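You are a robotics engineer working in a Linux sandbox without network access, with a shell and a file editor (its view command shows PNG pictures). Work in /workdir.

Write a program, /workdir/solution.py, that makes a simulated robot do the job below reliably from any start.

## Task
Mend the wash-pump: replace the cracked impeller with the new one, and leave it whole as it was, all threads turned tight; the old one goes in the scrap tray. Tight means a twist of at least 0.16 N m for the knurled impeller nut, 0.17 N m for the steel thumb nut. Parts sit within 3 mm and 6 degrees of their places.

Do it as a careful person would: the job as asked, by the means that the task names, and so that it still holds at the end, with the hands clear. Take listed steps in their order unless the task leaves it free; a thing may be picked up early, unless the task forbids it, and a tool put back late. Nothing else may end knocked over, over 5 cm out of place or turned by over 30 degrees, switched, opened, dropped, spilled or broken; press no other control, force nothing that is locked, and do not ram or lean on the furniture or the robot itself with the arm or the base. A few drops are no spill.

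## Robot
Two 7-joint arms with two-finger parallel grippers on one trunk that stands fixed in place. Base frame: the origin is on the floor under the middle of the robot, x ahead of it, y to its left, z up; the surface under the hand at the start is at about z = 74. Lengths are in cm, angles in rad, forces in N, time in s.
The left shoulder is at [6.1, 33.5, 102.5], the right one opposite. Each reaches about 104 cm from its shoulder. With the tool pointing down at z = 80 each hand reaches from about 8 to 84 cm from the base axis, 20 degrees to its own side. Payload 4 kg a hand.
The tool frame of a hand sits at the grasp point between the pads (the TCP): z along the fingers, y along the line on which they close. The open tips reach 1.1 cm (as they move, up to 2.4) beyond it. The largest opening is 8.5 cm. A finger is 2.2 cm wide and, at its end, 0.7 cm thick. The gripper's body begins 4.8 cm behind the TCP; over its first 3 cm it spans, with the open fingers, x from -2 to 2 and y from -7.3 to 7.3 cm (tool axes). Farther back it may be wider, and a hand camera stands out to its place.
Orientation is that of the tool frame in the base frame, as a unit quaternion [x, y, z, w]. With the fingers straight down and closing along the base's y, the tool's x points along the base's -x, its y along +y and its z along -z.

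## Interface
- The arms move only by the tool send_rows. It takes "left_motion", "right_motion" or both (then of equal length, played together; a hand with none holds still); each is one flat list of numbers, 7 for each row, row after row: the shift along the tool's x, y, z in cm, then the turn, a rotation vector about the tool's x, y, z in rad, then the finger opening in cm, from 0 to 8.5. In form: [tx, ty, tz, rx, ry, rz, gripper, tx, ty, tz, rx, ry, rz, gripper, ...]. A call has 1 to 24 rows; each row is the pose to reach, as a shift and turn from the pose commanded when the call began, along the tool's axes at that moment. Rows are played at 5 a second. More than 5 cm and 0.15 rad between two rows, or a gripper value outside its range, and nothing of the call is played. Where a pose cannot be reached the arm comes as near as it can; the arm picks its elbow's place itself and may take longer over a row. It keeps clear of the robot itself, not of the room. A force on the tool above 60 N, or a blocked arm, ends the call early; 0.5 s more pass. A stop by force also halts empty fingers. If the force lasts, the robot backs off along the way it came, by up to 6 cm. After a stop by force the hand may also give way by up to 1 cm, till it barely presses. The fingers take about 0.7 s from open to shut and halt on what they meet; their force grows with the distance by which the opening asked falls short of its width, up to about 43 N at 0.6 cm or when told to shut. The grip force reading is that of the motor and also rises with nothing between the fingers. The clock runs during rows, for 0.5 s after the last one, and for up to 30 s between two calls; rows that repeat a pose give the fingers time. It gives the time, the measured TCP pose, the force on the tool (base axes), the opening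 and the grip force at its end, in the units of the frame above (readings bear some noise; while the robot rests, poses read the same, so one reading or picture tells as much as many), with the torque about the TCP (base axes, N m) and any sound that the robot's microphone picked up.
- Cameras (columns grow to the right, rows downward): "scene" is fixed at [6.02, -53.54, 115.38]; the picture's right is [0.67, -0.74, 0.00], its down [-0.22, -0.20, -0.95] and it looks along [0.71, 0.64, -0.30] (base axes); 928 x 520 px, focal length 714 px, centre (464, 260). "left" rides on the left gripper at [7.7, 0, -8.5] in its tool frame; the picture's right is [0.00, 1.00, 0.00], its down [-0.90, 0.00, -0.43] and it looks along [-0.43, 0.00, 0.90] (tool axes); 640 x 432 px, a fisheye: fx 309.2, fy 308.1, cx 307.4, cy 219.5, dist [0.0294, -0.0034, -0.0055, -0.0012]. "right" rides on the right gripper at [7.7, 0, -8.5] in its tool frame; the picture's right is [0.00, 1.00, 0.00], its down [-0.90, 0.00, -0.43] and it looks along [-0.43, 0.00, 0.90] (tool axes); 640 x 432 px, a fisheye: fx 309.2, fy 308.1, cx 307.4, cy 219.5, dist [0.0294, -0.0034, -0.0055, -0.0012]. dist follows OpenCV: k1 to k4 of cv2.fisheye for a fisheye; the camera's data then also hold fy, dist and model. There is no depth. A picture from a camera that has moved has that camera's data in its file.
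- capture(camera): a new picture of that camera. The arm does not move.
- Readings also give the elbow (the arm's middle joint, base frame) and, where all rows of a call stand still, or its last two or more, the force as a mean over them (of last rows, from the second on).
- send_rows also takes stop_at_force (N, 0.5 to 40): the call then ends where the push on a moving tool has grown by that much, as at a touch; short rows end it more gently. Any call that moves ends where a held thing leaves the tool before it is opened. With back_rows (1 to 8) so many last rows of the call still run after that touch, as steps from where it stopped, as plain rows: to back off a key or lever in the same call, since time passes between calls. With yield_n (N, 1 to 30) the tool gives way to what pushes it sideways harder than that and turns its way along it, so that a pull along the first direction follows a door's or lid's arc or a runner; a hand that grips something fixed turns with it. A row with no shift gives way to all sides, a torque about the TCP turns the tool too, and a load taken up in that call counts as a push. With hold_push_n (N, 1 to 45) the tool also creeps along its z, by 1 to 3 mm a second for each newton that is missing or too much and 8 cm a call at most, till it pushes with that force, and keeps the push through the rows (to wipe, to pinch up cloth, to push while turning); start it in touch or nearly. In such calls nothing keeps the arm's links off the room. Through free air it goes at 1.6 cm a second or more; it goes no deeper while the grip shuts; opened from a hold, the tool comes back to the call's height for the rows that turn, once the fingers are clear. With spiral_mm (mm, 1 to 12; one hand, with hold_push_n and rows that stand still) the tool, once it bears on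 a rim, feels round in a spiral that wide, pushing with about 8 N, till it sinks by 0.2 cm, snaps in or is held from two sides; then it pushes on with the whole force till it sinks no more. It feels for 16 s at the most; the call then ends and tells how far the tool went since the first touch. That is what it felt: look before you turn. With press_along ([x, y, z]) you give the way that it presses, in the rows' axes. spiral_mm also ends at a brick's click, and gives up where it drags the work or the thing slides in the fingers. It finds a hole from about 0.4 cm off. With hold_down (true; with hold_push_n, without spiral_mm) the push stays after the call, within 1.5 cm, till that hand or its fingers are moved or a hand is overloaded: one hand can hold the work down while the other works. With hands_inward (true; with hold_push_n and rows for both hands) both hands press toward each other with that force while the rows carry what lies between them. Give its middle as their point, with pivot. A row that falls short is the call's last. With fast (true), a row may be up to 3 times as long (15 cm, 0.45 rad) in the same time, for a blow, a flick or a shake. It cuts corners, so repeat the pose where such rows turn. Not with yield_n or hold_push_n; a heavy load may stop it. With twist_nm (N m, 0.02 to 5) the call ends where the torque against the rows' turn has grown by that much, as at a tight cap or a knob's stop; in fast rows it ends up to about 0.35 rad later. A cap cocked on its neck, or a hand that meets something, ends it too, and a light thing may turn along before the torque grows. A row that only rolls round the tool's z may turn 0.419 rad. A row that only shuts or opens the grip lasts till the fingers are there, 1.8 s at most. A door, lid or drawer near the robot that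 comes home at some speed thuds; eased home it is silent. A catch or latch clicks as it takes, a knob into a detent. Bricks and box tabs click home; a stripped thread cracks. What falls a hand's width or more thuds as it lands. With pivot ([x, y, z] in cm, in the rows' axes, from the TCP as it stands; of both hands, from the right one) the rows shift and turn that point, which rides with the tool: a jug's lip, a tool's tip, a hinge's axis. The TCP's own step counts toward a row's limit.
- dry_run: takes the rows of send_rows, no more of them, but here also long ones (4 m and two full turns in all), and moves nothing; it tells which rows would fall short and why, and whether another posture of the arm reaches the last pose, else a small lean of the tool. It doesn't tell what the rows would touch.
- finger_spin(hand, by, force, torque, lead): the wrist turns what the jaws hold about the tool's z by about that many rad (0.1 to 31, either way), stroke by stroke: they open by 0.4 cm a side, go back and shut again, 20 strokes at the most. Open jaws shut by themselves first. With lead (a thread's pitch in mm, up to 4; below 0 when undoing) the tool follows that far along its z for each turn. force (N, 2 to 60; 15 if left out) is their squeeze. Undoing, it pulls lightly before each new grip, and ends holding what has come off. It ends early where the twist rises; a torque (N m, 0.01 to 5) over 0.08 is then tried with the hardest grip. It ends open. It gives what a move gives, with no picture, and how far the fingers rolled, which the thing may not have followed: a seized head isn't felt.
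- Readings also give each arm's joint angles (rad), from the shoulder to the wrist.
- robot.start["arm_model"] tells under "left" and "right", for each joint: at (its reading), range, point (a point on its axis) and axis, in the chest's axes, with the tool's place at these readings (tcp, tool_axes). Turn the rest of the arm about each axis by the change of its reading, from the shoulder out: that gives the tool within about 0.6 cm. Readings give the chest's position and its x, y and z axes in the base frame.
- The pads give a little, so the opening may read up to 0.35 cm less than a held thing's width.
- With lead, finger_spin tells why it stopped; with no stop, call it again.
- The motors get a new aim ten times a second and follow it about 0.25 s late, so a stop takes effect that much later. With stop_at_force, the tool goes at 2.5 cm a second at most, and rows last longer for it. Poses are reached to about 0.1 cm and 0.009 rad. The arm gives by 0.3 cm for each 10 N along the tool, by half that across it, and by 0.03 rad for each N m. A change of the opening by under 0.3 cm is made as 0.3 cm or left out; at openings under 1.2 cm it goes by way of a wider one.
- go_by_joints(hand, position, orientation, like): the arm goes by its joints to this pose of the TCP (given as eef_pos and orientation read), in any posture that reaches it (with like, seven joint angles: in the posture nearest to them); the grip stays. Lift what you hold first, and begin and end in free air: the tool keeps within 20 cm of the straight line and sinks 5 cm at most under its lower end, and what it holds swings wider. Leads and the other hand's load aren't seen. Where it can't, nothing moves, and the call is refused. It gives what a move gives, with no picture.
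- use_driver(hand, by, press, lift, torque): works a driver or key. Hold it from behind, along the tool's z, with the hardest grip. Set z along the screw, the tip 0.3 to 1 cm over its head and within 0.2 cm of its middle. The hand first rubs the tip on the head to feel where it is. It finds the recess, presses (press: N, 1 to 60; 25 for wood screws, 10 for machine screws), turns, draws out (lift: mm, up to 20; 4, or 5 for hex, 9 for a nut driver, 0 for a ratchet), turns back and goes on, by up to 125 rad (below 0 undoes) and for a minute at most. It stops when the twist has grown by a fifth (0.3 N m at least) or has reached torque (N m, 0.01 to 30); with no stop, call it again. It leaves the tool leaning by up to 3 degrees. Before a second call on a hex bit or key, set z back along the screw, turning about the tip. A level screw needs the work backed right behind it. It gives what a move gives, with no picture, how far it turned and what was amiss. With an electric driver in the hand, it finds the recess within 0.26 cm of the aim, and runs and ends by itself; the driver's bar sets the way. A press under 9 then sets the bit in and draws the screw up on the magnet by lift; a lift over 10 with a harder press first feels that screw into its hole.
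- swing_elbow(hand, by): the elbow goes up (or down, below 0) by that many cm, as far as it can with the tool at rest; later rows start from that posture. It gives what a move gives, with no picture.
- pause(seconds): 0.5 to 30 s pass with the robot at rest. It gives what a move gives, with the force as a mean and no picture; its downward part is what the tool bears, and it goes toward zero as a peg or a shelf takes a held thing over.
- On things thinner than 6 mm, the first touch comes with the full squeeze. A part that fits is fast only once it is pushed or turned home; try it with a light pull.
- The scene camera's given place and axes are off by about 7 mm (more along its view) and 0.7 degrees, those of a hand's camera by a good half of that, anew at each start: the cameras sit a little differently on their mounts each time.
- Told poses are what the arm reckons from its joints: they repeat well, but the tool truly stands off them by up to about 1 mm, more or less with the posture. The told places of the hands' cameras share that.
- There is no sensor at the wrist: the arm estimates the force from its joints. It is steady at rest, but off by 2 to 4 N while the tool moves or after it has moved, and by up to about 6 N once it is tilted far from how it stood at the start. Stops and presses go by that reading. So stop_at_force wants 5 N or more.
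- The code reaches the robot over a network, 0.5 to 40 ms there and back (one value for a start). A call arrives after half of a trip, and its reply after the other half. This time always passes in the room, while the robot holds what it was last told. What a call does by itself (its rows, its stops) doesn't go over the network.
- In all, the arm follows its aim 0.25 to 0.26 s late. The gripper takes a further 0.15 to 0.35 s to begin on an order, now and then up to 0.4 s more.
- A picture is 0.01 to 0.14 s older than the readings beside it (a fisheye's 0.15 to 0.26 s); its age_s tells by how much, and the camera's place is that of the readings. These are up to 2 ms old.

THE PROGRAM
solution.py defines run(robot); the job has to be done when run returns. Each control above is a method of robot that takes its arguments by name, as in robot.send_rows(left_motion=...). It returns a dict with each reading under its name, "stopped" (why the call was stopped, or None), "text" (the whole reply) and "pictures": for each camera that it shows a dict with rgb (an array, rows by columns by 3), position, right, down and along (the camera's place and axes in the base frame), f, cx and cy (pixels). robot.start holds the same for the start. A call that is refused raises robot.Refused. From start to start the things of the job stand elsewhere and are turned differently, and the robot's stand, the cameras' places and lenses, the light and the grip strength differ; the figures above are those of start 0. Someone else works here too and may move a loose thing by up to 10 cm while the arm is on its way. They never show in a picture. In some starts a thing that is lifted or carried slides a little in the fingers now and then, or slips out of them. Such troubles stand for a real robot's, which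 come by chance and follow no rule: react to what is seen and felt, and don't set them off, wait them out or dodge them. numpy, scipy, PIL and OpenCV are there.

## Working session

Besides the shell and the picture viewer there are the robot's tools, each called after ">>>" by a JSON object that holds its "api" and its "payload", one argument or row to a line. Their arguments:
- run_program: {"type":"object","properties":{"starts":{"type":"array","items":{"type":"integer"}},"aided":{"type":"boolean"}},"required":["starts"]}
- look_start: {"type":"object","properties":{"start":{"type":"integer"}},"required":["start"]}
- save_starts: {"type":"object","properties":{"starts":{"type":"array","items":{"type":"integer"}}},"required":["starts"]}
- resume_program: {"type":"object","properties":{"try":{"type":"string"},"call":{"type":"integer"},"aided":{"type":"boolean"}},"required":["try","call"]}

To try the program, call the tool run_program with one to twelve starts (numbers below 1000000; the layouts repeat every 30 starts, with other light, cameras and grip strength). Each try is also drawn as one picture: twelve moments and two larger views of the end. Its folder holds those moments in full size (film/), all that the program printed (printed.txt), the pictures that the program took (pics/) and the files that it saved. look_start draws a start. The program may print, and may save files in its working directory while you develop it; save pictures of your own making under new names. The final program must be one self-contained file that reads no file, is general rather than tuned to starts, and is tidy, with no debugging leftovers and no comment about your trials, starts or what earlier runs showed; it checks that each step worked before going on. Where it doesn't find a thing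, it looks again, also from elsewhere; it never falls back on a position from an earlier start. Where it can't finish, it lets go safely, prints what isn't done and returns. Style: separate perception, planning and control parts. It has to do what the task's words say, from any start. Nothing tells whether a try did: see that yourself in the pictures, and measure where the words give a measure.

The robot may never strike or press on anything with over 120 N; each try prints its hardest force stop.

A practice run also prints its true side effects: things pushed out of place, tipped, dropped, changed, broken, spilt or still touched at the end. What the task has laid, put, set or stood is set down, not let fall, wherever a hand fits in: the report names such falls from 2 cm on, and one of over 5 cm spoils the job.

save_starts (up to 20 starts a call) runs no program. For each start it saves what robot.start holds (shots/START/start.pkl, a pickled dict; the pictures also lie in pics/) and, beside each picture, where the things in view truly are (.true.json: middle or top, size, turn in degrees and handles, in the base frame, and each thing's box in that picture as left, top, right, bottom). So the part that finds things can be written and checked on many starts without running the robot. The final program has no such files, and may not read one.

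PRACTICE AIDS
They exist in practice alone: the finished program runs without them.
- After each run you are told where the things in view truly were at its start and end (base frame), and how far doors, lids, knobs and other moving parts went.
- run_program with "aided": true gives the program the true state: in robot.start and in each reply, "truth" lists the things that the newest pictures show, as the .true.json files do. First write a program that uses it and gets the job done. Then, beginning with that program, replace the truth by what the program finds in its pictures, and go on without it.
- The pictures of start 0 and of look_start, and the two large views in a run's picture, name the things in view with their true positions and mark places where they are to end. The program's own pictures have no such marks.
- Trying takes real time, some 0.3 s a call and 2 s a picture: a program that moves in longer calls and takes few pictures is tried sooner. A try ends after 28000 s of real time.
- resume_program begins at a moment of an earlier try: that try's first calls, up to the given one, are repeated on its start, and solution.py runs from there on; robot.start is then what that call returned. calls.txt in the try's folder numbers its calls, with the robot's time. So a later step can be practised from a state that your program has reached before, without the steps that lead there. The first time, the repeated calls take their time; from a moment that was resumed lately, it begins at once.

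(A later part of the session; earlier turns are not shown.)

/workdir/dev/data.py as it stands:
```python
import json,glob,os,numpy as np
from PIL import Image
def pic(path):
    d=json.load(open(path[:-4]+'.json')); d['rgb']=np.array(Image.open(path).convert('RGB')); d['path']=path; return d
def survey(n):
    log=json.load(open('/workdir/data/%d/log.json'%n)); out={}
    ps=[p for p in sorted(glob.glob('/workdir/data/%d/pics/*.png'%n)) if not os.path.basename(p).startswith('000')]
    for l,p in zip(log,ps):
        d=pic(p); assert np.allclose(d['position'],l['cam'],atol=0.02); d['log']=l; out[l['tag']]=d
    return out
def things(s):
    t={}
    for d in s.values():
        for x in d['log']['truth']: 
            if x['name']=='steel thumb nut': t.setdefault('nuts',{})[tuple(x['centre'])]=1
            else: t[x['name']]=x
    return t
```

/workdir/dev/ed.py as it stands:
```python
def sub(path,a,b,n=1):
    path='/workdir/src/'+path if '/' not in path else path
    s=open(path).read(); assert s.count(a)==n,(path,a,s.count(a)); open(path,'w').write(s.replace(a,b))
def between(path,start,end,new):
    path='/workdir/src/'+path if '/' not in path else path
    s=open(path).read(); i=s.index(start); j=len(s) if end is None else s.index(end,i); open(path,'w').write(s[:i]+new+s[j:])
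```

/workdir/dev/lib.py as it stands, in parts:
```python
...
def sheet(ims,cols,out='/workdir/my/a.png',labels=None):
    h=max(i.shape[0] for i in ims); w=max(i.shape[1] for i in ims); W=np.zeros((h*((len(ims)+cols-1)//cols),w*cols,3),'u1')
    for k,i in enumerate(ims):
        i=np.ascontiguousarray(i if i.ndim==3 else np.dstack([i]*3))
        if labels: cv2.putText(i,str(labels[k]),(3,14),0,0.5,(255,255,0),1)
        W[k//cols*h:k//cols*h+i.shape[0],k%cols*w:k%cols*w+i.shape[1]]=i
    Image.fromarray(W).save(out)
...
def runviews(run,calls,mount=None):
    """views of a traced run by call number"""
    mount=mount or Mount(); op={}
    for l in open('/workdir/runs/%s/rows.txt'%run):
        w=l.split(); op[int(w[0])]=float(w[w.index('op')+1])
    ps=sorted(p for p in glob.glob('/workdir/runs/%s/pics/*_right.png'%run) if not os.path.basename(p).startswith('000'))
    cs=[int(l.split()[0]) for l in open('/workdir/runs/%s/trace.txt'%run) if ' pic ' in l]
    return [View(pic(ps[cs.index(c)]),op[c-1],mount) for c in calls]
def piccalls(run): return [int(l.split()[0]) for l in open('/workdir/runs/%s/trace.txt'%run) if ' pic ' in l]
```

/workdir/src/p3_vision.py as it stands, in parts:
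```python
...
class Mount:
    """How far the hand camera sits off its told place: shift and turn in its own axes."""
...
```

```bash
cd /workdir; for s in 1 5 9 19; do echo "--- $s"; awk '/== STEP/{name=$0; sub(/.*STEP [0-9]+ /,"",name); sub(/ \(.*/,"",name)} /fit sees_grip_kept|fit sees_on_pump|fit track_tray/{print $1,name":",$4,$6,$8,$9,$10,$11}' runs/016_start$s/trace.txt | sed 's/sees_//; s/fit the //' | head -34; done
```

```text
--- 1
366 put the cracked impeller in the scrap tray: track_tray 0.37 [0.03 -0.47 0.00] 0.8
377 put the cracked impeller in the scrap tray: track_tray 0.38 [0.15 -0.46 0.00] 0.7
390 put the cracked impeller in the scrap tray: track_tray 0.35 [0.12 -0.44 0.00] 0.8
418 put the cracked impeller in the scrap tray: track_tray 0.40 [0.13 -0.43 0.00] 0.4
440 new impeller: grip_kept 0.56 [-0.00 0.06 0.00] 0.0
447 new impeller: on_pump 0.58 [0.02 0.03 0.06] 0.0
461 thrust collar: grip_kept 0.71 [-0.06 0.03 0.00] 0.0
469 thrust collar: on_pump 0.45 [-0.00 0.04 -0.02] 0.0
489 knurled impeller nut: grip_kept 0.49 [-0.07 0.00 0.00] 0.0
613 knurled impeller nut: on_pump 0.59 [-0.08 -0.01 -0.13] 0.0
630 diffuser ring: grip_kept 0.80 [0.00 0.01 0.00] 0.0
641 diffuser ring: on_pump 0.76 [-0.06 -0.00 0.09] 0.0
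659 cover: grip_kept 0.74 [-0.04 -0.06 0.00] -0.1
669 cover: on_pump 0.80 [-0.07 -0.05 0.07] 0.0
691 thumb nut 1: grip_kept 0.61 [0.03 0.01 0.00] 0.0
813 thumb nut 1: on_pump 0.57 [0.02 -0.06 -0.02] 0.0
835 thumb nut 2: grip_kept 0.70 [0.06 0.01 0.00] 0.0
960 thumb nut 2: on_pump 0.43 [0.01 -0.14 0.03] 0.0
982 thumb nut 3: grip_kept 0.75 [0.00 0.03 0.00] 0.0
1097 thumb nut 3: on_pump 0.53 [0.03 -0.02 0.02] 0.0
1110 look over the finished pump: on_pump 0.64 [0.09 0.05 0.05] 0.0
1110 look over the finished pump: on_pump 0.71 [-0.01 -0.04 -0.03] 0.0
1110 look over the finished pump: on_pump 0.65 [0.00 -0.04 0.02] 0.0
1110 look over the finished pump: on_pump 0.66 [-0.02 -0.03 0.02] 0.0
--- 5
225 take off the thumb nut 3: on_pump 0.68 [0.00 -0.01 0.05] 0.0
401 put the cracked impeller in the scrap tray: track_tray 0.72 [0.06 -0.17 0.00] 0.0
423 new impeller: grip_kept 0.61 [-0.01 -0.04 0.00] 0.0
434 new impeller: on_pump 0.53 [0.06 -0.03 0.17] 0.0
448 thrust collar: grip_kept 0.56 [0.00 -0.06 0.00] 0.0
458 thrust collar: on_pump 0.56 [-0.09 -0.01 0.09] 0.0
495 knurled impeller nut: grip_kept 0.33 [-0.05 -0.19 0.00] 0.0
524 knurled impeller nut: grip_kept 0.37 [0.00 -0.11 0.00] 0.0
549 knurled impeller nut: grip_kept 0.38 [0.04 -0.14 0.00] 0.0
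582 knurled impeller nut: grip_kept 0.35 [-0.01 -0.19 0.00] 0.0
604 knurled impeller nut: grip_kept 0.34 [-0.01 -0.17 0.00] 0.0
627 knurled impeller nut: grip_kept 0.35 [0.00 -0.17 0.00] 0.0
--- 9
388 put the cracked impeller in the scrap tray: track_tray 0.64 [-0.09 -0.07 0.00] 0.4
413 new impeller: grip_kept 0.68 [0.00 0.01 0.00] 0.0
423 new impeller: on_pump 0.61 [0.05 0.01 0.08] 0.0
444 thrust collar: grip_kept 0.66 [-0.01 0.06 0.00] 0.0
454 thrust collar: on_pump 0.67 [-0.03 0.06 0.08] 0.0
467 knurled impeller nut: grip_kept 0.32 [0.04 0.05 0.00] 0.0
490 knurled impeller nut: grip_kept 0.31 [-0.01 0.04 0.00] 0.0
520 knurled impeller nut: grip_kept 0.22 [-0.06 -0.15 0.00] 0.0
541 knurled impeller nut: grip_kept 0.31 [-0.02 0.04 0.00] 0.0
564 knurled impeller nut: grip_kept 0.32 [-0.00 0.05 0.00] 0.0
588 knurled impeller nut: grip_kept 0.28 [-0.04 0.03 0.00] 0.0
--- 19
266 take off the thumb nut 3: on_pump 0.18 [0.03 0.01 0.01] 0.0
417 put the cracked impeller in the scrap tray: track_tray 0.72 [-0.07 -0.34 0.00] -0.3
439 new impeller: grip_kept 0.54 [0.01 0.02 0.00] 0.0
448 new impeller: on_pump 0.55 [0.02 0.03 0.05] 0.0
464 thrust collar: grip_kept 0.68 [0.02 -0.03 0.00] 0.0
472 thrust collar: on_pump 0.69 [0.06 0.03 0.08] 0.0
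492 knurled impeller nut: grip_kept 0.49 [0.10 0.04 0.00] 0.0
573 knurled impeller nut: on_pump 0.58 [-0.06 0.02 0.01] 0.0
586 diffuser ring: grip_kept 0.75 [-0.03 0.02 0.00] 0.0
594 diffuser ring: on_pump 0.73 [0.03 0.06 0.07] 0.0
611 cover: grip_kept 0.38 [-0.01 0.02 0.00] 0.6
633 cover: grip_kept 0.73 [0.05 -0.04 0.00] 0.0
641 cover: on_pump 0.82 [0.03 0.07 0.07] 0.0
661 thumb nut 1: grip_kept 0.67 [0.10 0.03 0.00] 0.0
783 thumb nut 1: on_pump 0.13 [0.02 0.06 0.03] 0.0
803 thumb nut 2: grip_kept 0.63 [0.06 -0.02 0.00] 0.0
825 thumb nut 2: grip_kept 0.66 [0.04 0.04 0.00] 0.0
964 thumb nut 2: on_pump 0.60 [0.02 -0.03 0.09] 0.0
985 thumb nut 3: grip_kept 0.38 [-0.03 0.01 0.00] 0.0
1016 thumb nut 3: grip_kept 0.42 [-0.01 -0.00 0.00] 0.0
```

```bash
cd /workdir; python3 - <<'E'
exec(open('/workdir/dev/lib.py').read())
def crop(v,c=(307,300),r=80,s=2):
    im=(v.rgb*255).astype('u1')[c[1]-r:c[1]+r,c[0]-r:c[0]+r]; return cv2.resize(im,None,fx=s,fy=s,interpolation=cv2.INTER_CUBIC)
L=[('016_start1',489),('016_start5',495),('016_start9',467),('016_start19',492),('016_start1',691),('016_start19',661),('016_start19',985),('016_start19',1016),('016_start19',611),('016_start19',633),('016_start19',783),('016_start1',960)]
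sheet([crop(runviews(r,[c])[0],c=(307,280) if c not in (783,960) else (307,230)) for r,c in L],4,labels=['%s %d'%(r[9:],c) for r,c in L])
E
```

```text
(no output)
```

View /workdir/my/a.png

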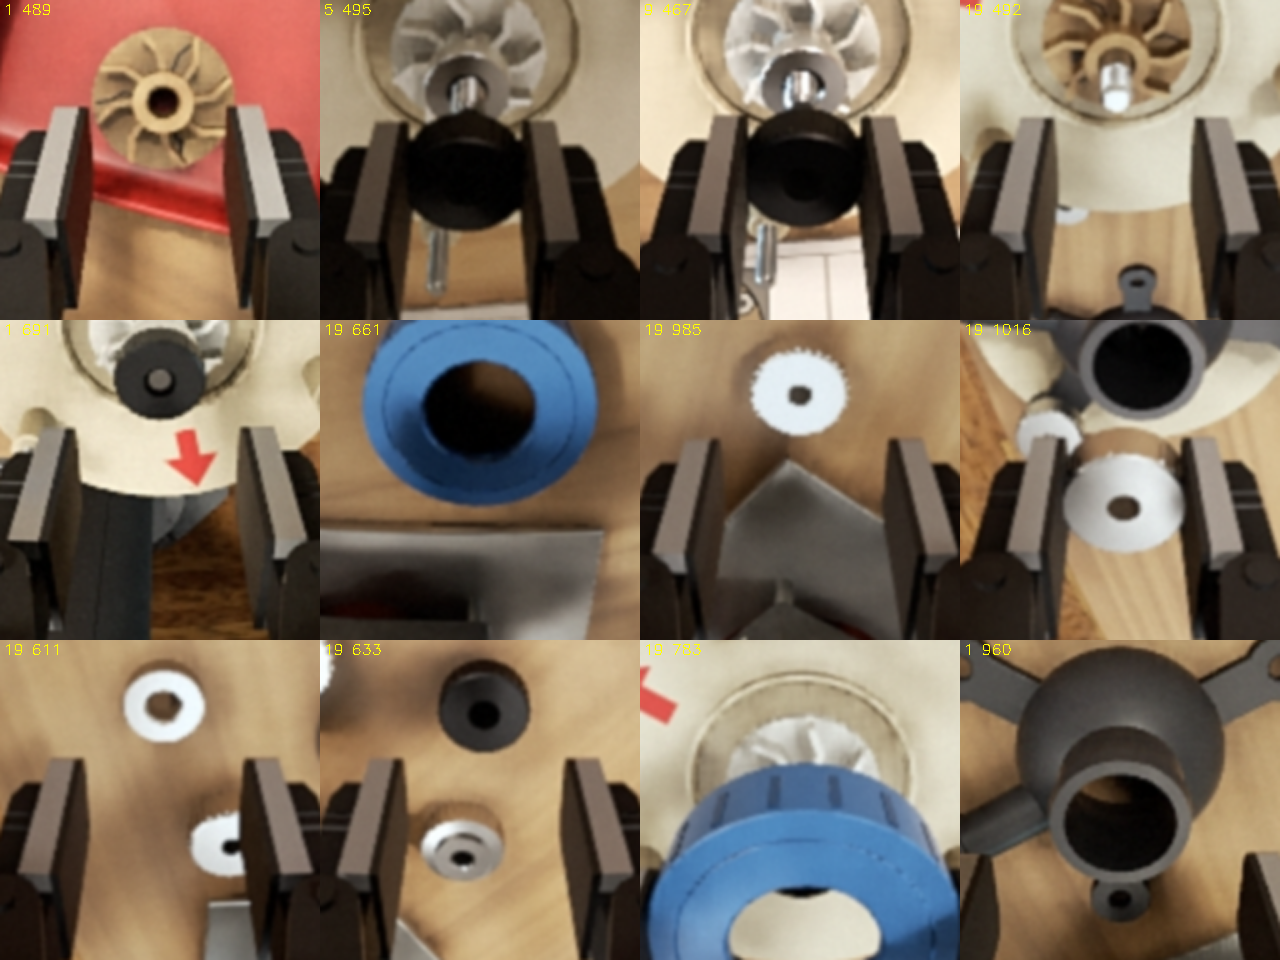

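```bash
cd /workdir; python3 - <<'E'
exec(open('/workdir/dev/ed.py').read())
sub('dev/lib.py',"""    ps=sorted(p for p in glob.glob('/workdir/runs/%s/pics/*_right.png'%run) if not os.path.basename(p).startswith('000'))""",
"""    ps=sorted((p for p in glob.glob('/workdir/runs/%s/pics/*_right.png'%run) if not os.path.basename(p).startswith('000')),key=lambda p:int(os.path.basename(p).split('_')[0]))""")
open('dev/lib.py','a').write('''def crop(v,c=(307,300),r=80,s=2):
    c=np.clip(np.round(c).astype(int),r,[640-r,432-r])
    im=(v.rgb*255).astype('u1')[c[1]-r:c[1]+r,c[0]-r:c[0]+r]; return cv2.resize(im,None,fx=s,fy=s,interpolation=cv2.INTER_CUBIC)
def runmount(run):
    l=[l for l in open('/workdir/runs/%s/trace.txt'%run) if ' mount ' in l][-1]; m=Mount(); m.error=np.array([float(x) for x in l.split(' mount ')[1].strip('[] \\n').split()]); return m
''')
exec(open('/workdir/dev/lib.py').read())
for r in ('016_start1','016_start19'): print(len(piccalls(r)),len(glob.glob('/workdir/runs/%s/pics/*_right.png'%r)))
L=[('016_start1',489),('016_start5',495),('016_start9',467),('016_start19',492),('016_start1',691),('016_start19',661),('016_start19',985),('016_start19',969),('016_start19',611),('016_start19',633),('016_start19',783),('016_start1',960)]
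sheet([crop(runviews(r,[c])[0],c=(307,300) if c not in (783,960,969) else (307,230)) for r,c in L],4,labels=['%s %d'%(r[9:],c) for r,c in L])
E
```

```text
59 60
76 77
```

View /workdir/my/a.png

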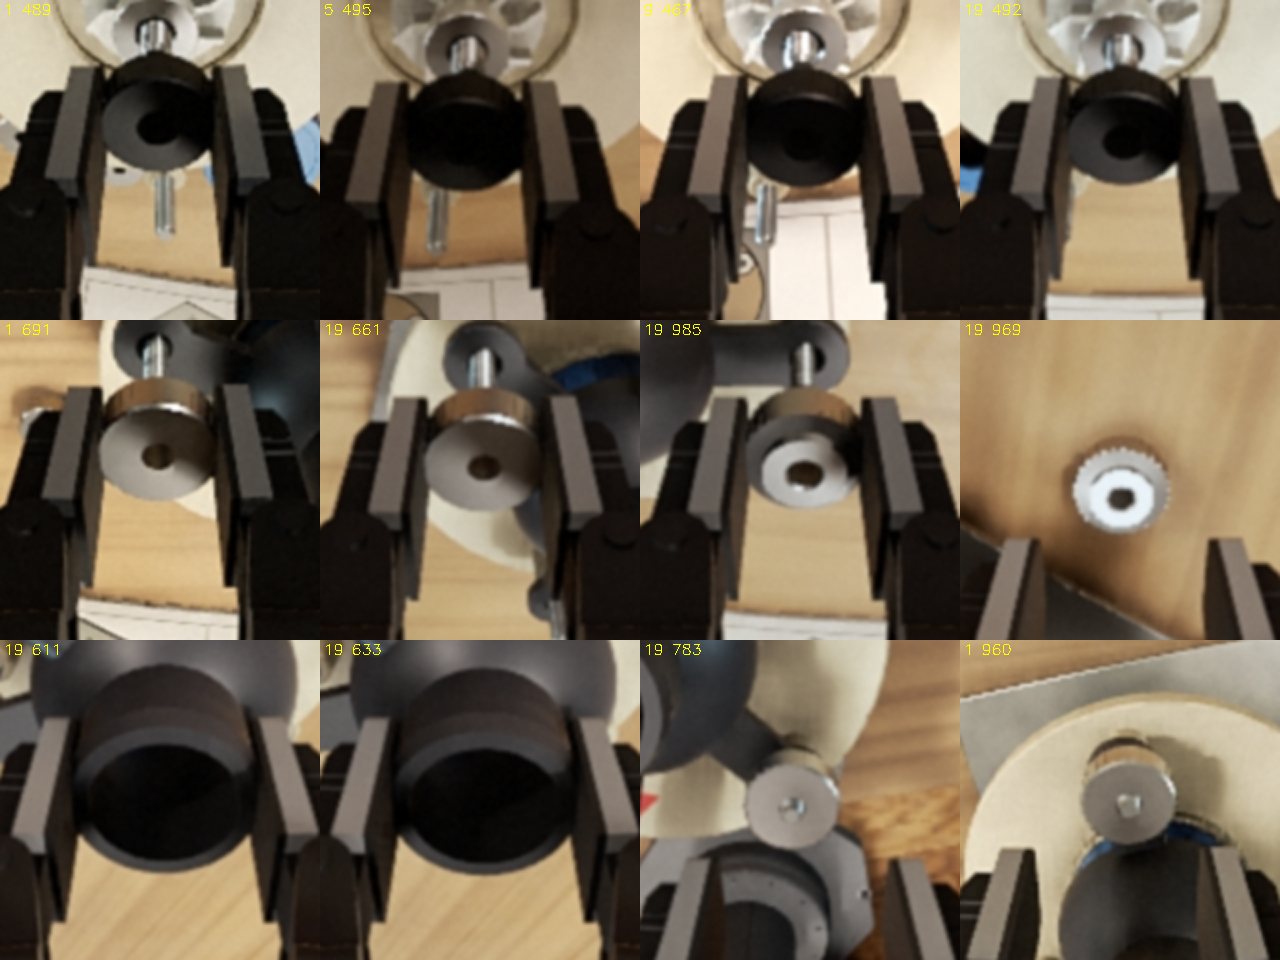

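```bash
cd /workdir; wc -l src/*.py dev/trace.py; cat src/p0_head.py src/p1_geom.py src/p2_shapes.py
```

```text
   16 src/p0_head.py
   80 src/p1_geom.py
  197 src/p2_shapes.py
  187 src/p3_vision.py
  172 src/p4_find.py
  319 src/p5_plan.py
  282 src/p6_control.py
  184 src/p7_scout.py
  295 src/p8_job.py
  107 dev/trace.py
 1839 total
import math
from dataclasses import dataclass
from functools import cached_property, partial
from itertools import chain

import cv2
import numpy as np
from scipy.spatial.transform import Rotation


class Mishap(Exception):
    """Something went wrong that another attempt may mend."""


class Failure(Exception):
    """The job cannot go on."""


# ----------------------------------------------------------------------------
# Geometry (cm, rad; base frame unless said otherwise)
# ----------------------------------------------------------------------------

UP = np.array([0.0, 0.0, 1.0])


def rotation(vector):
    return Rotation.from_rotvec(vector).as_matrix()


def rotation_vector(matrix):
    return Rotation.from_matrix(matrix).as_rotvec()


def heading(angle):
    return np.array([math.cos(angle), math.sin(angle), 0.0])


def bearing(vector):
    return math.atan2(vector[1], vector[0])


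def flat_distance(a, b):
    return math.hypot(a[0] - b[0], a[1] - b[1])


def wrap(angle, period=2 * math.pi):
    return (angle + period / 2) % period - period / 2


def at_height(point, z):
    return np.array([point[0], point[1], z], float)


class Pose:
    """Where a thing's own frame stands."""

    def __init__(self, origin, axes):
        self.origin = np.array(origin, float)
        self.axes = np.array(axes, float)

    @classmethod
    def upright(cls, origin, yaw=0.0):
        return cls(origin, rotation(UP * yaw))

    @property
    def yaw(self):
        return bearing(self.axes[:, 0])

    @property
    def tilt(self):
        return math.acos(min(1.0, self.axes[2, 2]))

    @property
    def level(self):
        return self.tilt < 0.02

    def to_world(self, points):
        return np.asarray(points) @ self.axes.T + self.origin

    def to_own(self, points):
        return (np.asarray(points) - self.origin) @ self.axes

    def carrying(self, inner):
        """The pose in the world of something that has the pose inner in this frame."""
        return Pose(self.to_world(inner.origin), self.axes @ inner.axes)

    def within(self, outer):
        return Pose(outer.to_own(self.origin), outer.axes.T @ self.axes)

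    def nudged(self, step):
        return Pose(self.origin + step[:3], rotation(step[3:]) @ self.axes)


def finger_reach(opening):
    """How far the fingertips stand beyond the TCP."""
    return math.sqrt(5.72 ** 2 - (opening / 2 - 0.57) ** 2) - 3.33


# ----------------------------------------------------------------------------
# What the robot and the parts look like
# ----------------------------------------------------------------------------

TABLE = 74.0
SHOULDER = np.array([6.1, -33.5, 102.5])
CAMERA_PLACE = np.array([7.7, 0.0, -8.5])
CAMERA_AXES = np.array([[0.0, -0.902, -0.431], [1.0, 0.0, 0.0], [0.0, -0.431, 0.902]])
EDGE_STEP = 0.2


class Shape:
    """Edges to look for, and upright solids that hide them, in a thing's own frame."""

    def __init__(self):
        self.points = np.zeros((0, 3))
        self.tangents = np.zeros((0, 3))
        self.radii = np.zeros(0)
        self.depths = np.zeros(0)
        self.solids = np.zeros((0, 5))

    @property
    def size(self):
        return len(self.points)

    def _add(self, points, tangents, radius=0.0, depth=0.0):
        self.points = np.vstack([self.points, points])
        self.tangents = np.vstack([self.tangents, np.broadcast_to(tangents, points.shape)])
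        self.radii = np.concatenate([self.radii, np.full(len(points), radius)])
        self.depths = np.concatenate([self.depths, np.full(len(points), depth)])
        return self

    def circle(self, radius, z, at=(0, 0), depth=0.0, span=(-math.pi, math.pi)):
        """A level rim. Where a wall of that depth under it faces the eye, the wall's foot counts."""
        count = max(12, round(radius * (span[1] - span[0]) / EDGE_STEP))
        angles = span[0] + (np.arange(count) + 0.5) * (span[1] - span[0]) / count
        out = np.stack([np.cos(angles), np.sin(angles), 0 * angles], 1)
        return self._add(out * radius + at_height(at, z), np.cross(UP, out), depth=depth)

    def line(self, start, end, radius=0.0, depth=0.0):
        """A straight edge or, with a radius, one side of a round rod's outline."""
        run = np.subtract(end, start)
        count = max(2, round(np.linalg.norm(run) / EDGE_STEP))
        steps = (np.arange(count)[:, None] + 0.5) / count
        return self._add(start + steps * run, run / np.linalg.norm(run), radius, depth)

    def polygon(self, corners, z, depth=0.0):
        for start, end in zip(corners, corners[1:] + corners[:1]):
            self.line((*start, z), (*end, z), depth=depth)
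        return self

    def rod(self, start, end, radius):
        return self.line(start, end, radius).line(start, end, -radius)

    def solid(self, radius, bottom, top, at=(0, 0)):
        self.solids = np.vstack([self.solids, [at[0], at[1], radius, bottom, top]])
        return self

    def drum(self, radius, bottom, top, at=(0, 0)):
        """An upright cylinder with its top rim and sides."""
        self.circle(radius, top, at).rod(at_height(at, bottom), at_height(at, top), radius)
        return self.solid(radius, bottom, top, at)

    def add(self, other, origin=(0, 0, 0), yaw=0.0, edges=True):
        pose = Pose.upright(origin, yaw)
        if edges:
            self.points = np.vstack([self.points, pose.to_world(other.points)])
            self.tangents = np.vstack([self.tangents, other.tangents @ pose.axes.T])
            self.radii = np.concatenate([self.radii, other.radii])
            self.depths = np.concatenate([self.depths, other.depths])
        for x, y, radius, bottom, top in other.solids:
            self.solid(radius, bottom + origin[2], top + origin[2], pose.to_world([x, y, 0]))
        return self

    def outline(self, eye):
        side = np.cross(self.tangents, self.points - eye)
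        side *= (self.radii / (np.linalg.norm(side, axis=1) + 1e-9))[:, None]
        faces_eye = (np.cross(self.tangents, UP) * (eye - self.points)).sum(1) > 0
        return self.points + side - np.outer(self.depths * faces_eye, UP)

    def hidden(self, points, eye):
        ray = (eye - points)[:, None]
        start = points[:, None, :2] - self.solids[:, :2]
        rise = np.maximum(ray[..., 2], 1e-3)
        enter = np.maximum((self.solids[:, 3] - points[:, 2:]) / rise, 0)
        leave = (self.solids[:, 4] - points[:, 2:]) / rise
        closest = -(start * ray[..., :2]).sum(2) / ((ray[..., :2] ** 2).sum(2) + 1e-9)
        closest = np.minimum(np.maximum(closest, enter), leave)
        miss = np.linalg.norm(start + closest[..., None] * ray[..., :2], axis=2)
        margin = np.minimum(0.08 * closest * rise, 0.15) - 0.04
        return ((leave > enter + 1e-3) & (miss < self.solids[:, 2] + margin)).any(1)

    def seen_from(self, eye):
        points = self.outline(eye)
        visible = ~self.hidden(points, eye)
        return points[visible], self.tangents[visible]


# The pump's own frame lies on the table under its shaft, with x toward the red arrow.
FLANGE_TOP = 7.6
PIN_TOP = 11.9
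PIPE_TOP = 14.8
STUD_ANGLES = np.radians([60, 180, 300])
STUD_CIRCLE = 5.8
PLATE_CORNERS = [(-6.8, -7.8), (6.8, -7.8), (6.8, 7.8), (-6.8, 7.8)]
PUMP_RADIUS = 10.3
TRAY_CORNER = (6.0, 5.0)
TRAY_HEIGHT = 2.8
TRAY_FLOOR = 0.4


def body_shape():
    shape = Shape().circle(7.2, FLANGE_TOP, depth=1.0).solid(7.2, 6.6, FLANGE_TOP).solid(4.5, 0.8, 6.6)
    shape.polygon(PLATE_CORNERS, 0.8, depth=0.3)
    shape.polygon([(4.2, -0.35), (5.38, -0.35), (5.38, -1.02), (6.8, 0), (5.38, 1.02), (5.38, 0.35),
                   (4.2, 0.35)], FLANGE_TOP)
    stud = Shape().drum(0.3, 10.3, PIN_TOP, (STUD_CIRCLE, 0)).solid(0.6, FLANGE_TOP, 9.6, (STUD_CIRCLE, 0))
    for angle in STUD_ANGLES:
        shape.add(stud, yaw=angle)
    return shape.solid(0.4, FLANGE_TOP, PIN_TOP)


def cover_shape():
    shape = Shape().circle(1.8, 5.23).circle(1.43, 5.23).circle(3.35, 0.85, depth=0.7)
    shape.solid(1.8, 0, 5.23).solid(2.6, 0, 2.5).solid(3.1, 0, 1.5).rod((3.5, 0, 1.19), (6.0, 0, 1.19), 0.88)
    for x in (3.4, 4.2, 5.0, 5.8, 6.3):
        shape.solid(0.65, 0.8, 1.6, (x, 0))
    lug = Shape().circle(1.09, 0.6, (STUD_CIRCLE, 0), 0.6, (-2.2, 2.2))
    lug.line((3.5, -0.78, 0.6), (4.9, -0.78, 0.6), depth=0.6).line((4.9, 0.78, 0.6), (3.5, 0.78, 0.6), depth=0.6)
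    lug.solid(0.75, 0, 0.6, (3.4, 0)).solid(0.75, 0, 0.6, (4.3, 0)).solid(1.05, 0, 0.6, (STUD_CIRCLE, 0))
    for angle in STUD_ANGLES:
        shape.add(lug, yaw=angle)
    return shape


def washer_shape(radius, bore, height, depth=0.0):
    return Shape().circle(radius, height, depth=depth).circle(bore, height).solid(radius, 0, height)


def impeller_shape():
    return Shape().circle(2.19, 0.4, depth=0.4).add(washer_shape(0.9, 0.45, 1.8))


def tray_shape():
    shape = Shape().polygon([(-6, -5), (6, -5), (6, 5), (-6, 5)], TRAY_HEIGHT, depth=TRAY_HEIGHT)
    return shape.polygon([(-5.7, -4.7), (5.7, -4.7), (5.7, 4.7), (-5.7, 4.7)], TRAY_HEIGHT)


@dataclass(frozen=True)
class Kind:
    """What is known of a sort of part. Heights count from its foot."""

    name: str
    shape: Shape
    radius: float                   # of its footprint
    height: float
    width: float                    # where the fingers take it
    grip: float                     # height of the TCP when they do
    gap: float                      # finger opening that slips over it
    squeeze: float = 0.62           # by how much the opening asked falls short of its width
    bite: float = 0.0               # how far the tips of leaning fingers reach past its axis
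    ways: int = 24                  # from how many sides the fingers fit round it on the pump
    marks: Shape = None             # its round features, if it is not round as a whole
    pitch: float = 0.0              # of its thread
    tight: float = 0.0              # twist that counts as tight, N m


THREAD_TURNS = 6.0
PIPE_MOUTH = Shape().circle(1.8, 5.23).circle(1.43, 5.23)
THUMB_NUT = Kind("steel thumb nut", washer_shape(1.245, 0.31, 1.4), 1.25, 1.4, 2.49, 2.55, 3.4,
                 pitch=0.1, tight=0.17)
COVER = Kind("cover", cover_shape(), 7.0, 5.2, 3.6, 5.7, 5.2, squeeze=1.1, marks=PIPE_MOUTH)
RING = Kind("diffuser ring", washer_shape(3.0, 1.43, 2.0), 3.0, 2.0, 6.0, 2.45, 7.2, ways=6)
IMPELLER_NUT = Kind("knurled impeller nut", washer_shape(1.2, 0.44, 1.3, depth=1.3), 1.2, 1.3, 2.38, 2.55, 3.35,
                    pitch=0.125, tight=0.16)
COLLAR = Kind("thrust collar", washer_shape(1.08, 0.48, 0.8), 1.1, 0.8, 2.16, 2.5, 3.3)
IMPELLER = Kind("impeller", impeller_shape(), 2.2, 1.8, 1.8, 3.6, 2.9, squeeze=1.0)
PUMP = Kind("pump", body_shape(), PUMP_RADIUS, PIPE_TOP, 3.6, 15.3, 5.4, squeeze=2.0, bite=1.3)


class Part:
    """One part, with its seat in the pump's frame and where it is now."""

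    def __init__(self, kind, seat, fitted=True, name=None):
        self.kind = kind
        self.name = name or kind.name
        self.seat = np.array(seat, float)
        self.fitted = fitted
        self.turns = 0.0            # how far a nut is undone
        self.pose = None            # where it was last known to stand, when it is off the pump

    @property
    def place(self):
        """Where its foot is in the pump's frame while it is on the pump."""
        return self.seat + UP * self.kind.pitch * np.clip(self.turns, 0.0, THREAD_TURNS)
```

```bash
cd /workdir; cat src/p3_vision.py
```

```text
# ----------------------------------------------------------------------------
# Perception: pictures, and fitting a known shape to their edges
# ----------------------------------------------------------------------------

class Mount:
    """How far the hand camera sits off its told place: shift and turn in its own axes."""

    SPREAD = np.array([0.4, 0.4, 0.4, 0.008, 0.008, 0.008])

    def __init__(self):
        self.error = np.zeros(6)


class View:
    """One picture of the hand camera."""

    def __init__(self, picture, opening, mount):
        self.mount = mount
        self.told = Pose(picture["position"], Rotation.from_matrix(
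            np.array([picture["right"], picture["down"], picture["along"]]).T).as_matrix())
        self.focal = np.float32([picture["f"], picture["fy"]])
        self.centre = np.float32([picture["cx"], picture["cy"]])
        self.distortion = np.float32([*picture["dist"][::-1], 1.0])
        self.rgb = cv2.GaussianBlur(np.asarray(picture["rgb"], np.float32) / 255, (0, 0), 0.7)
        lab = cv2.cvtColor(self.rgb, cv2.COLOR_RGB2Lab) * np.float32([1, 1.5, 1.5])
        self.slope_u = cv2.Sobel(lab, -1, 1, 0, scale=1 / 8)
        self.slope_v = cv2.Sobel(lab, -1, 0, 1, scale=1 / 8)
        self.clear = self._clear_of_fingers(opening)

    @cached_property
    def grain(self):
        """Which way the edges run around each pixel, as the doubled angle of their normal."""
        uu, vv, uv = ((a * b).sum(2) for a, b in ((self.slope_u,) * 2, (self.slope_v,) * 2,
                                                 (self.slope_u, self.slope_v)))
        field = np.dstack([uu - vv, 2 * uv]) * (self.clear / (uu + vv + 16))[..., None]
        return cv2.GaussianBlur(field, (0, 0), 1.2)

    def lens(self, rays):
        off_axis = np.hypot(rays[..., 0], rays[..., 1]) + 1e-9
        angle = np.minimum(np.arctan2(off_axis, rays[..., 2]), 1.5)
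        bent = angle * np.polyval(self.distortion, angle ** 2)
        return rays[..., :2] * (bent / off_axis)[..., None] * self.focal + self.centre

    def _clear_of_fingers(self, opening):
        """Mask of the pixels that show the room."""
        mask = np.zeros(self.rgb.shape[:2], np.uint8)
        cv2.circle(mask, tuple(int(c) for c in self.centre), 335, 1, -1)
        mask[:3] = mask[-35:] = mask[:, :3] = mask[:, -3:] = 0
        inner, tip = opening / 2 - 0.35, finger_reach(opening) + 0.3
        for side in (-1, 1):
            for outline in ([(inner, tip), (inner + 1.5, tip), (inner + 2.0, -1.5), (inner, -1.5)],
                            [(inner, 0.0), (inner + 3.2, 0.0), (7.8, -4.5), (min(inner, 1.5), -4.5)]):
                corners = np.array([(x, side * y, z) for y, z in outline for x in (-2.0, 1.5)])
                pixels = self.lens((corners - CAMERA_PLACE) @ CAMERA_AXES)
                cv2.fillConvexPoly(mask, cv2.convexHull(pixels.astype(np.int32)), 0)
        return mask.astype(np.float32)

    def camera(self, error=None):
        error = self.mount.error if error is None else error
        return Pose(self.told.to_world(error[:3]), self.told.axes @ rotation(error[3:]))

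    def project(self, points, error=None):
        return self.lens(self.camera(error).to_own(points))

    @staticmethod
    def sample(image, pixels):
        """The image's values at a 2-D array of pixel places."""
        return cv2.remap(image, pixels.astype(np.float32), None, cv2.INTER_LINEAR)

    def shows(self, pixels):
        return self.sample(self.clear, pixels) > 0.99

    def nearest_edges(self, pixels, normals, reach):
        """Offset along each normal to the likeliest edge, and that edge's strength (0 to 1)."""
        offsets = np.arange(-reach - 1.0, reach + 1.25, 0.5)
        places = pixels[:, None] + offsets[None, :, None] * normals[:, None]
        du, dv = self.sample(self.slope_u, places), self.sample(self.slope_v, places)
        nu, nv = normals[:, 0, None, None], normals[:, 1, None, None]
        across = ((du * nu + dv * nv) ** 2).sum(2)
        along = ((du * nv - dv * nu) ** 2).sum(2)
        slope = np.sqrt(np.maximum(across - along, 0))
        before, here, after = slope[:, :-2], slope[:, 1:-1], slope[:, 2:]
        strength = np.where((here > before) & (here >= after), here ** 2 / (here ** 2 + 9.0), 0)
        best = np.argmax(strength * here ** 0.25 * np.exp(-(offsets[1:-1] / reach) ** 2), axis=1)
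        rows = np.arange(len(pixels))
        a, b, c = before[rows, best], here[rows, best], after[rows, best]
        between = np.clip(0.25 * (c - a) / np.maximum(2 * b - a - c, 1e-6), -0.25, 0.25)
        return offsets[1:-1][best] + between, strength[rows, best]


class Match:
    """A shape's visible edge points in one view, each paired with the picture's nearest edge."""

    def __init__(self, view, shape, pose, reach):
        self.view = view
        points, tangents = shape.seen_from(pose.to_own(view.camera().origin))
        pixels = view.project(pose.to_world(points))
        run = view.project(pose.to_world(points + 0.02 * tangents)) - pixels
        normals = run[:, ::-1] * [1, -1] / (np.linalg.norm(run, axis=1, keepdims=True) + 1e-9)
        shown = view.shows(pixels[None])[0]
        self.points, self.pixels, self.normals = points[shown], pixels[shown], normals[shown]
        self.offsets = self.strength = np.zeros(0)
        if shown.any():
            self.offsets, self.strength = view.nearest_edges(self.pixels, self.normals, reach)

    def weights(self, scale):
        return self.strength / (1 + (self.offsets / scale) ** 2) ** 2

    def shift(self, pose, error=None):
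        """How far the points move along their normals with another pose or mount."""
        moved = self.view.project(pose.to_world(self.points), error)
        return ((moved - self.pixels) * self.normals).sum(1)


ON_TABLE = np.array([3.0, 3.0, 0.0, 0.0, 0.0, 0.0])
TURNING = np.array([3.0, 3.0, 0.0, 0.0, 0.0, 0.3])
TIPPING = np.array([3.0, 3.0, 0.0, 0.2, 0.2, 0.3])
ON_SEAT = np.array([0.05, 0.05, 0.3, 0.0, 0.0, 0.0])
FREE = np.array([3.0, 3.0, 1.0, 0.2, 0.2, 0.3])


def fit_shape(views, shape, pose, freedom, reaches=(8, 5, 3, 2, 2), calibrate=False):
    """Moves pose (within freedom) till the shape's edges lie on those of the views.

    With calibrate the camera's mount is estimated too. Returns the pose and the
    share of the visible outline that the pictures confirm.
    """
    mount = views[0].mount
    spread = np.concatenate([freedom, Mount.SPREAD * calibrate])
    free = np.flatnonzero(spread)
    for reach in reaches:
        normal = np.diag(1 / spread[free] ** 2)
        right = -np.concatenate([np.zeros(6), mount.error])[free] / spread[free] ** 2
        for view in views:
            match = Match(view, shape, pose, reach)
            probes = np.eye(12)[free] * 1e-3
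            slopes = np.array([match.shift(pose.nudged(p[:6]), mount.error + p[6:]) for p in probes]) * 1e3
            weighted = slopes * match.weights(0.6 * reach)
            normal += weighted @ slopes.T
            right += weighted @ match.offsets
        step = np.zeros(12)
        step[free] = np.linalg.solve(normal, right)
        pose = pose.nudged(step[:6])
        mount.error = mount.error + step[6:]
    return pose, agreement(views, shape, pose)


def agreement(views, shape, pose):
    votes = np.concatenate([Match(view, shape, pose, 2).weights(1.8) for view in views])
    return votes.sum() / max(len(votes), 0.25 * len(views) * shape.size)


def evidence(view, shape, origins, axes, most_points):
    """A quick, lenient score of the shape at each of many origins."""
    typical = Pose(origins.mean(0), axes)
    points, tangents = shape.seen_from(typical.to_own(view.camera().origin))
    pick = np.linspace(0, len(points) - 1, min(most_points, len(points))).astype(int)
    camera = view.camera()
    places = camera.to_own(origins).astype(np.float32)[:, None]
    turn = (axes.T @ camera.axes).astype(np.float32)
    rays = places + points[pick].astype(np.float32) @ turn
    pixels = view.lens(rays)
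    run = view.lens(rays + 0.05 * tangents[pick].astype(np.float32) @ turn) - pixels
    du, dv = run[..., 0], run[..., 1]
    grain = view.sample(view.grain, pixels)
    return ((grain[..., 0] * (dv * dv - du * du) - grain[..., 1] * 2 * du * dv) / (du * du + dv * dv + 1e-9)).mean(1)


def likely_places(view, shape, centre, radius, count, axes=np.eye(3), most_points=36):
    """The best few origins for a shape with these axes within radius of centre."""
    step = max(0.01 * np.linalg.norm(view.camera().origin - centre), radius / 150)
    span = np.arange(-radius, radius + step, step)
    grid = centre + np.stack([*np.meshgrid(span, span, indexing="ij"), np.zeros((len(span),) * 2)], -1)
    score = np.array([evidence(view, shape, row, axes, most_points) for row in grid], np.float32)
    peak = score >= cv2.dilate(score, np.ones((7, 7), np.uint8))
    return grid[peak][np.argsort(-score[peak])[:count]]


def likely_turns(view, shape, place, pivot, tilts, count):
    """The best few poses of a shape that has its point pivot where an upright one at place has it."""
    poses = [Pose(place + pivot - axes @ pivot, axes)
             for axes in (rotation(tilt) @ rotation(UP * yaw)
                          for tilt in tilts for yaw in np.arange(0, 2 * math.pi, 0.1))]
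    scores = [evidence(view, shape, pose.origin[None], pose.axes, 250)[0] for pose in poses]
    return [poses[i] for i in np.argsort(scores)[::-1][:count]]
```

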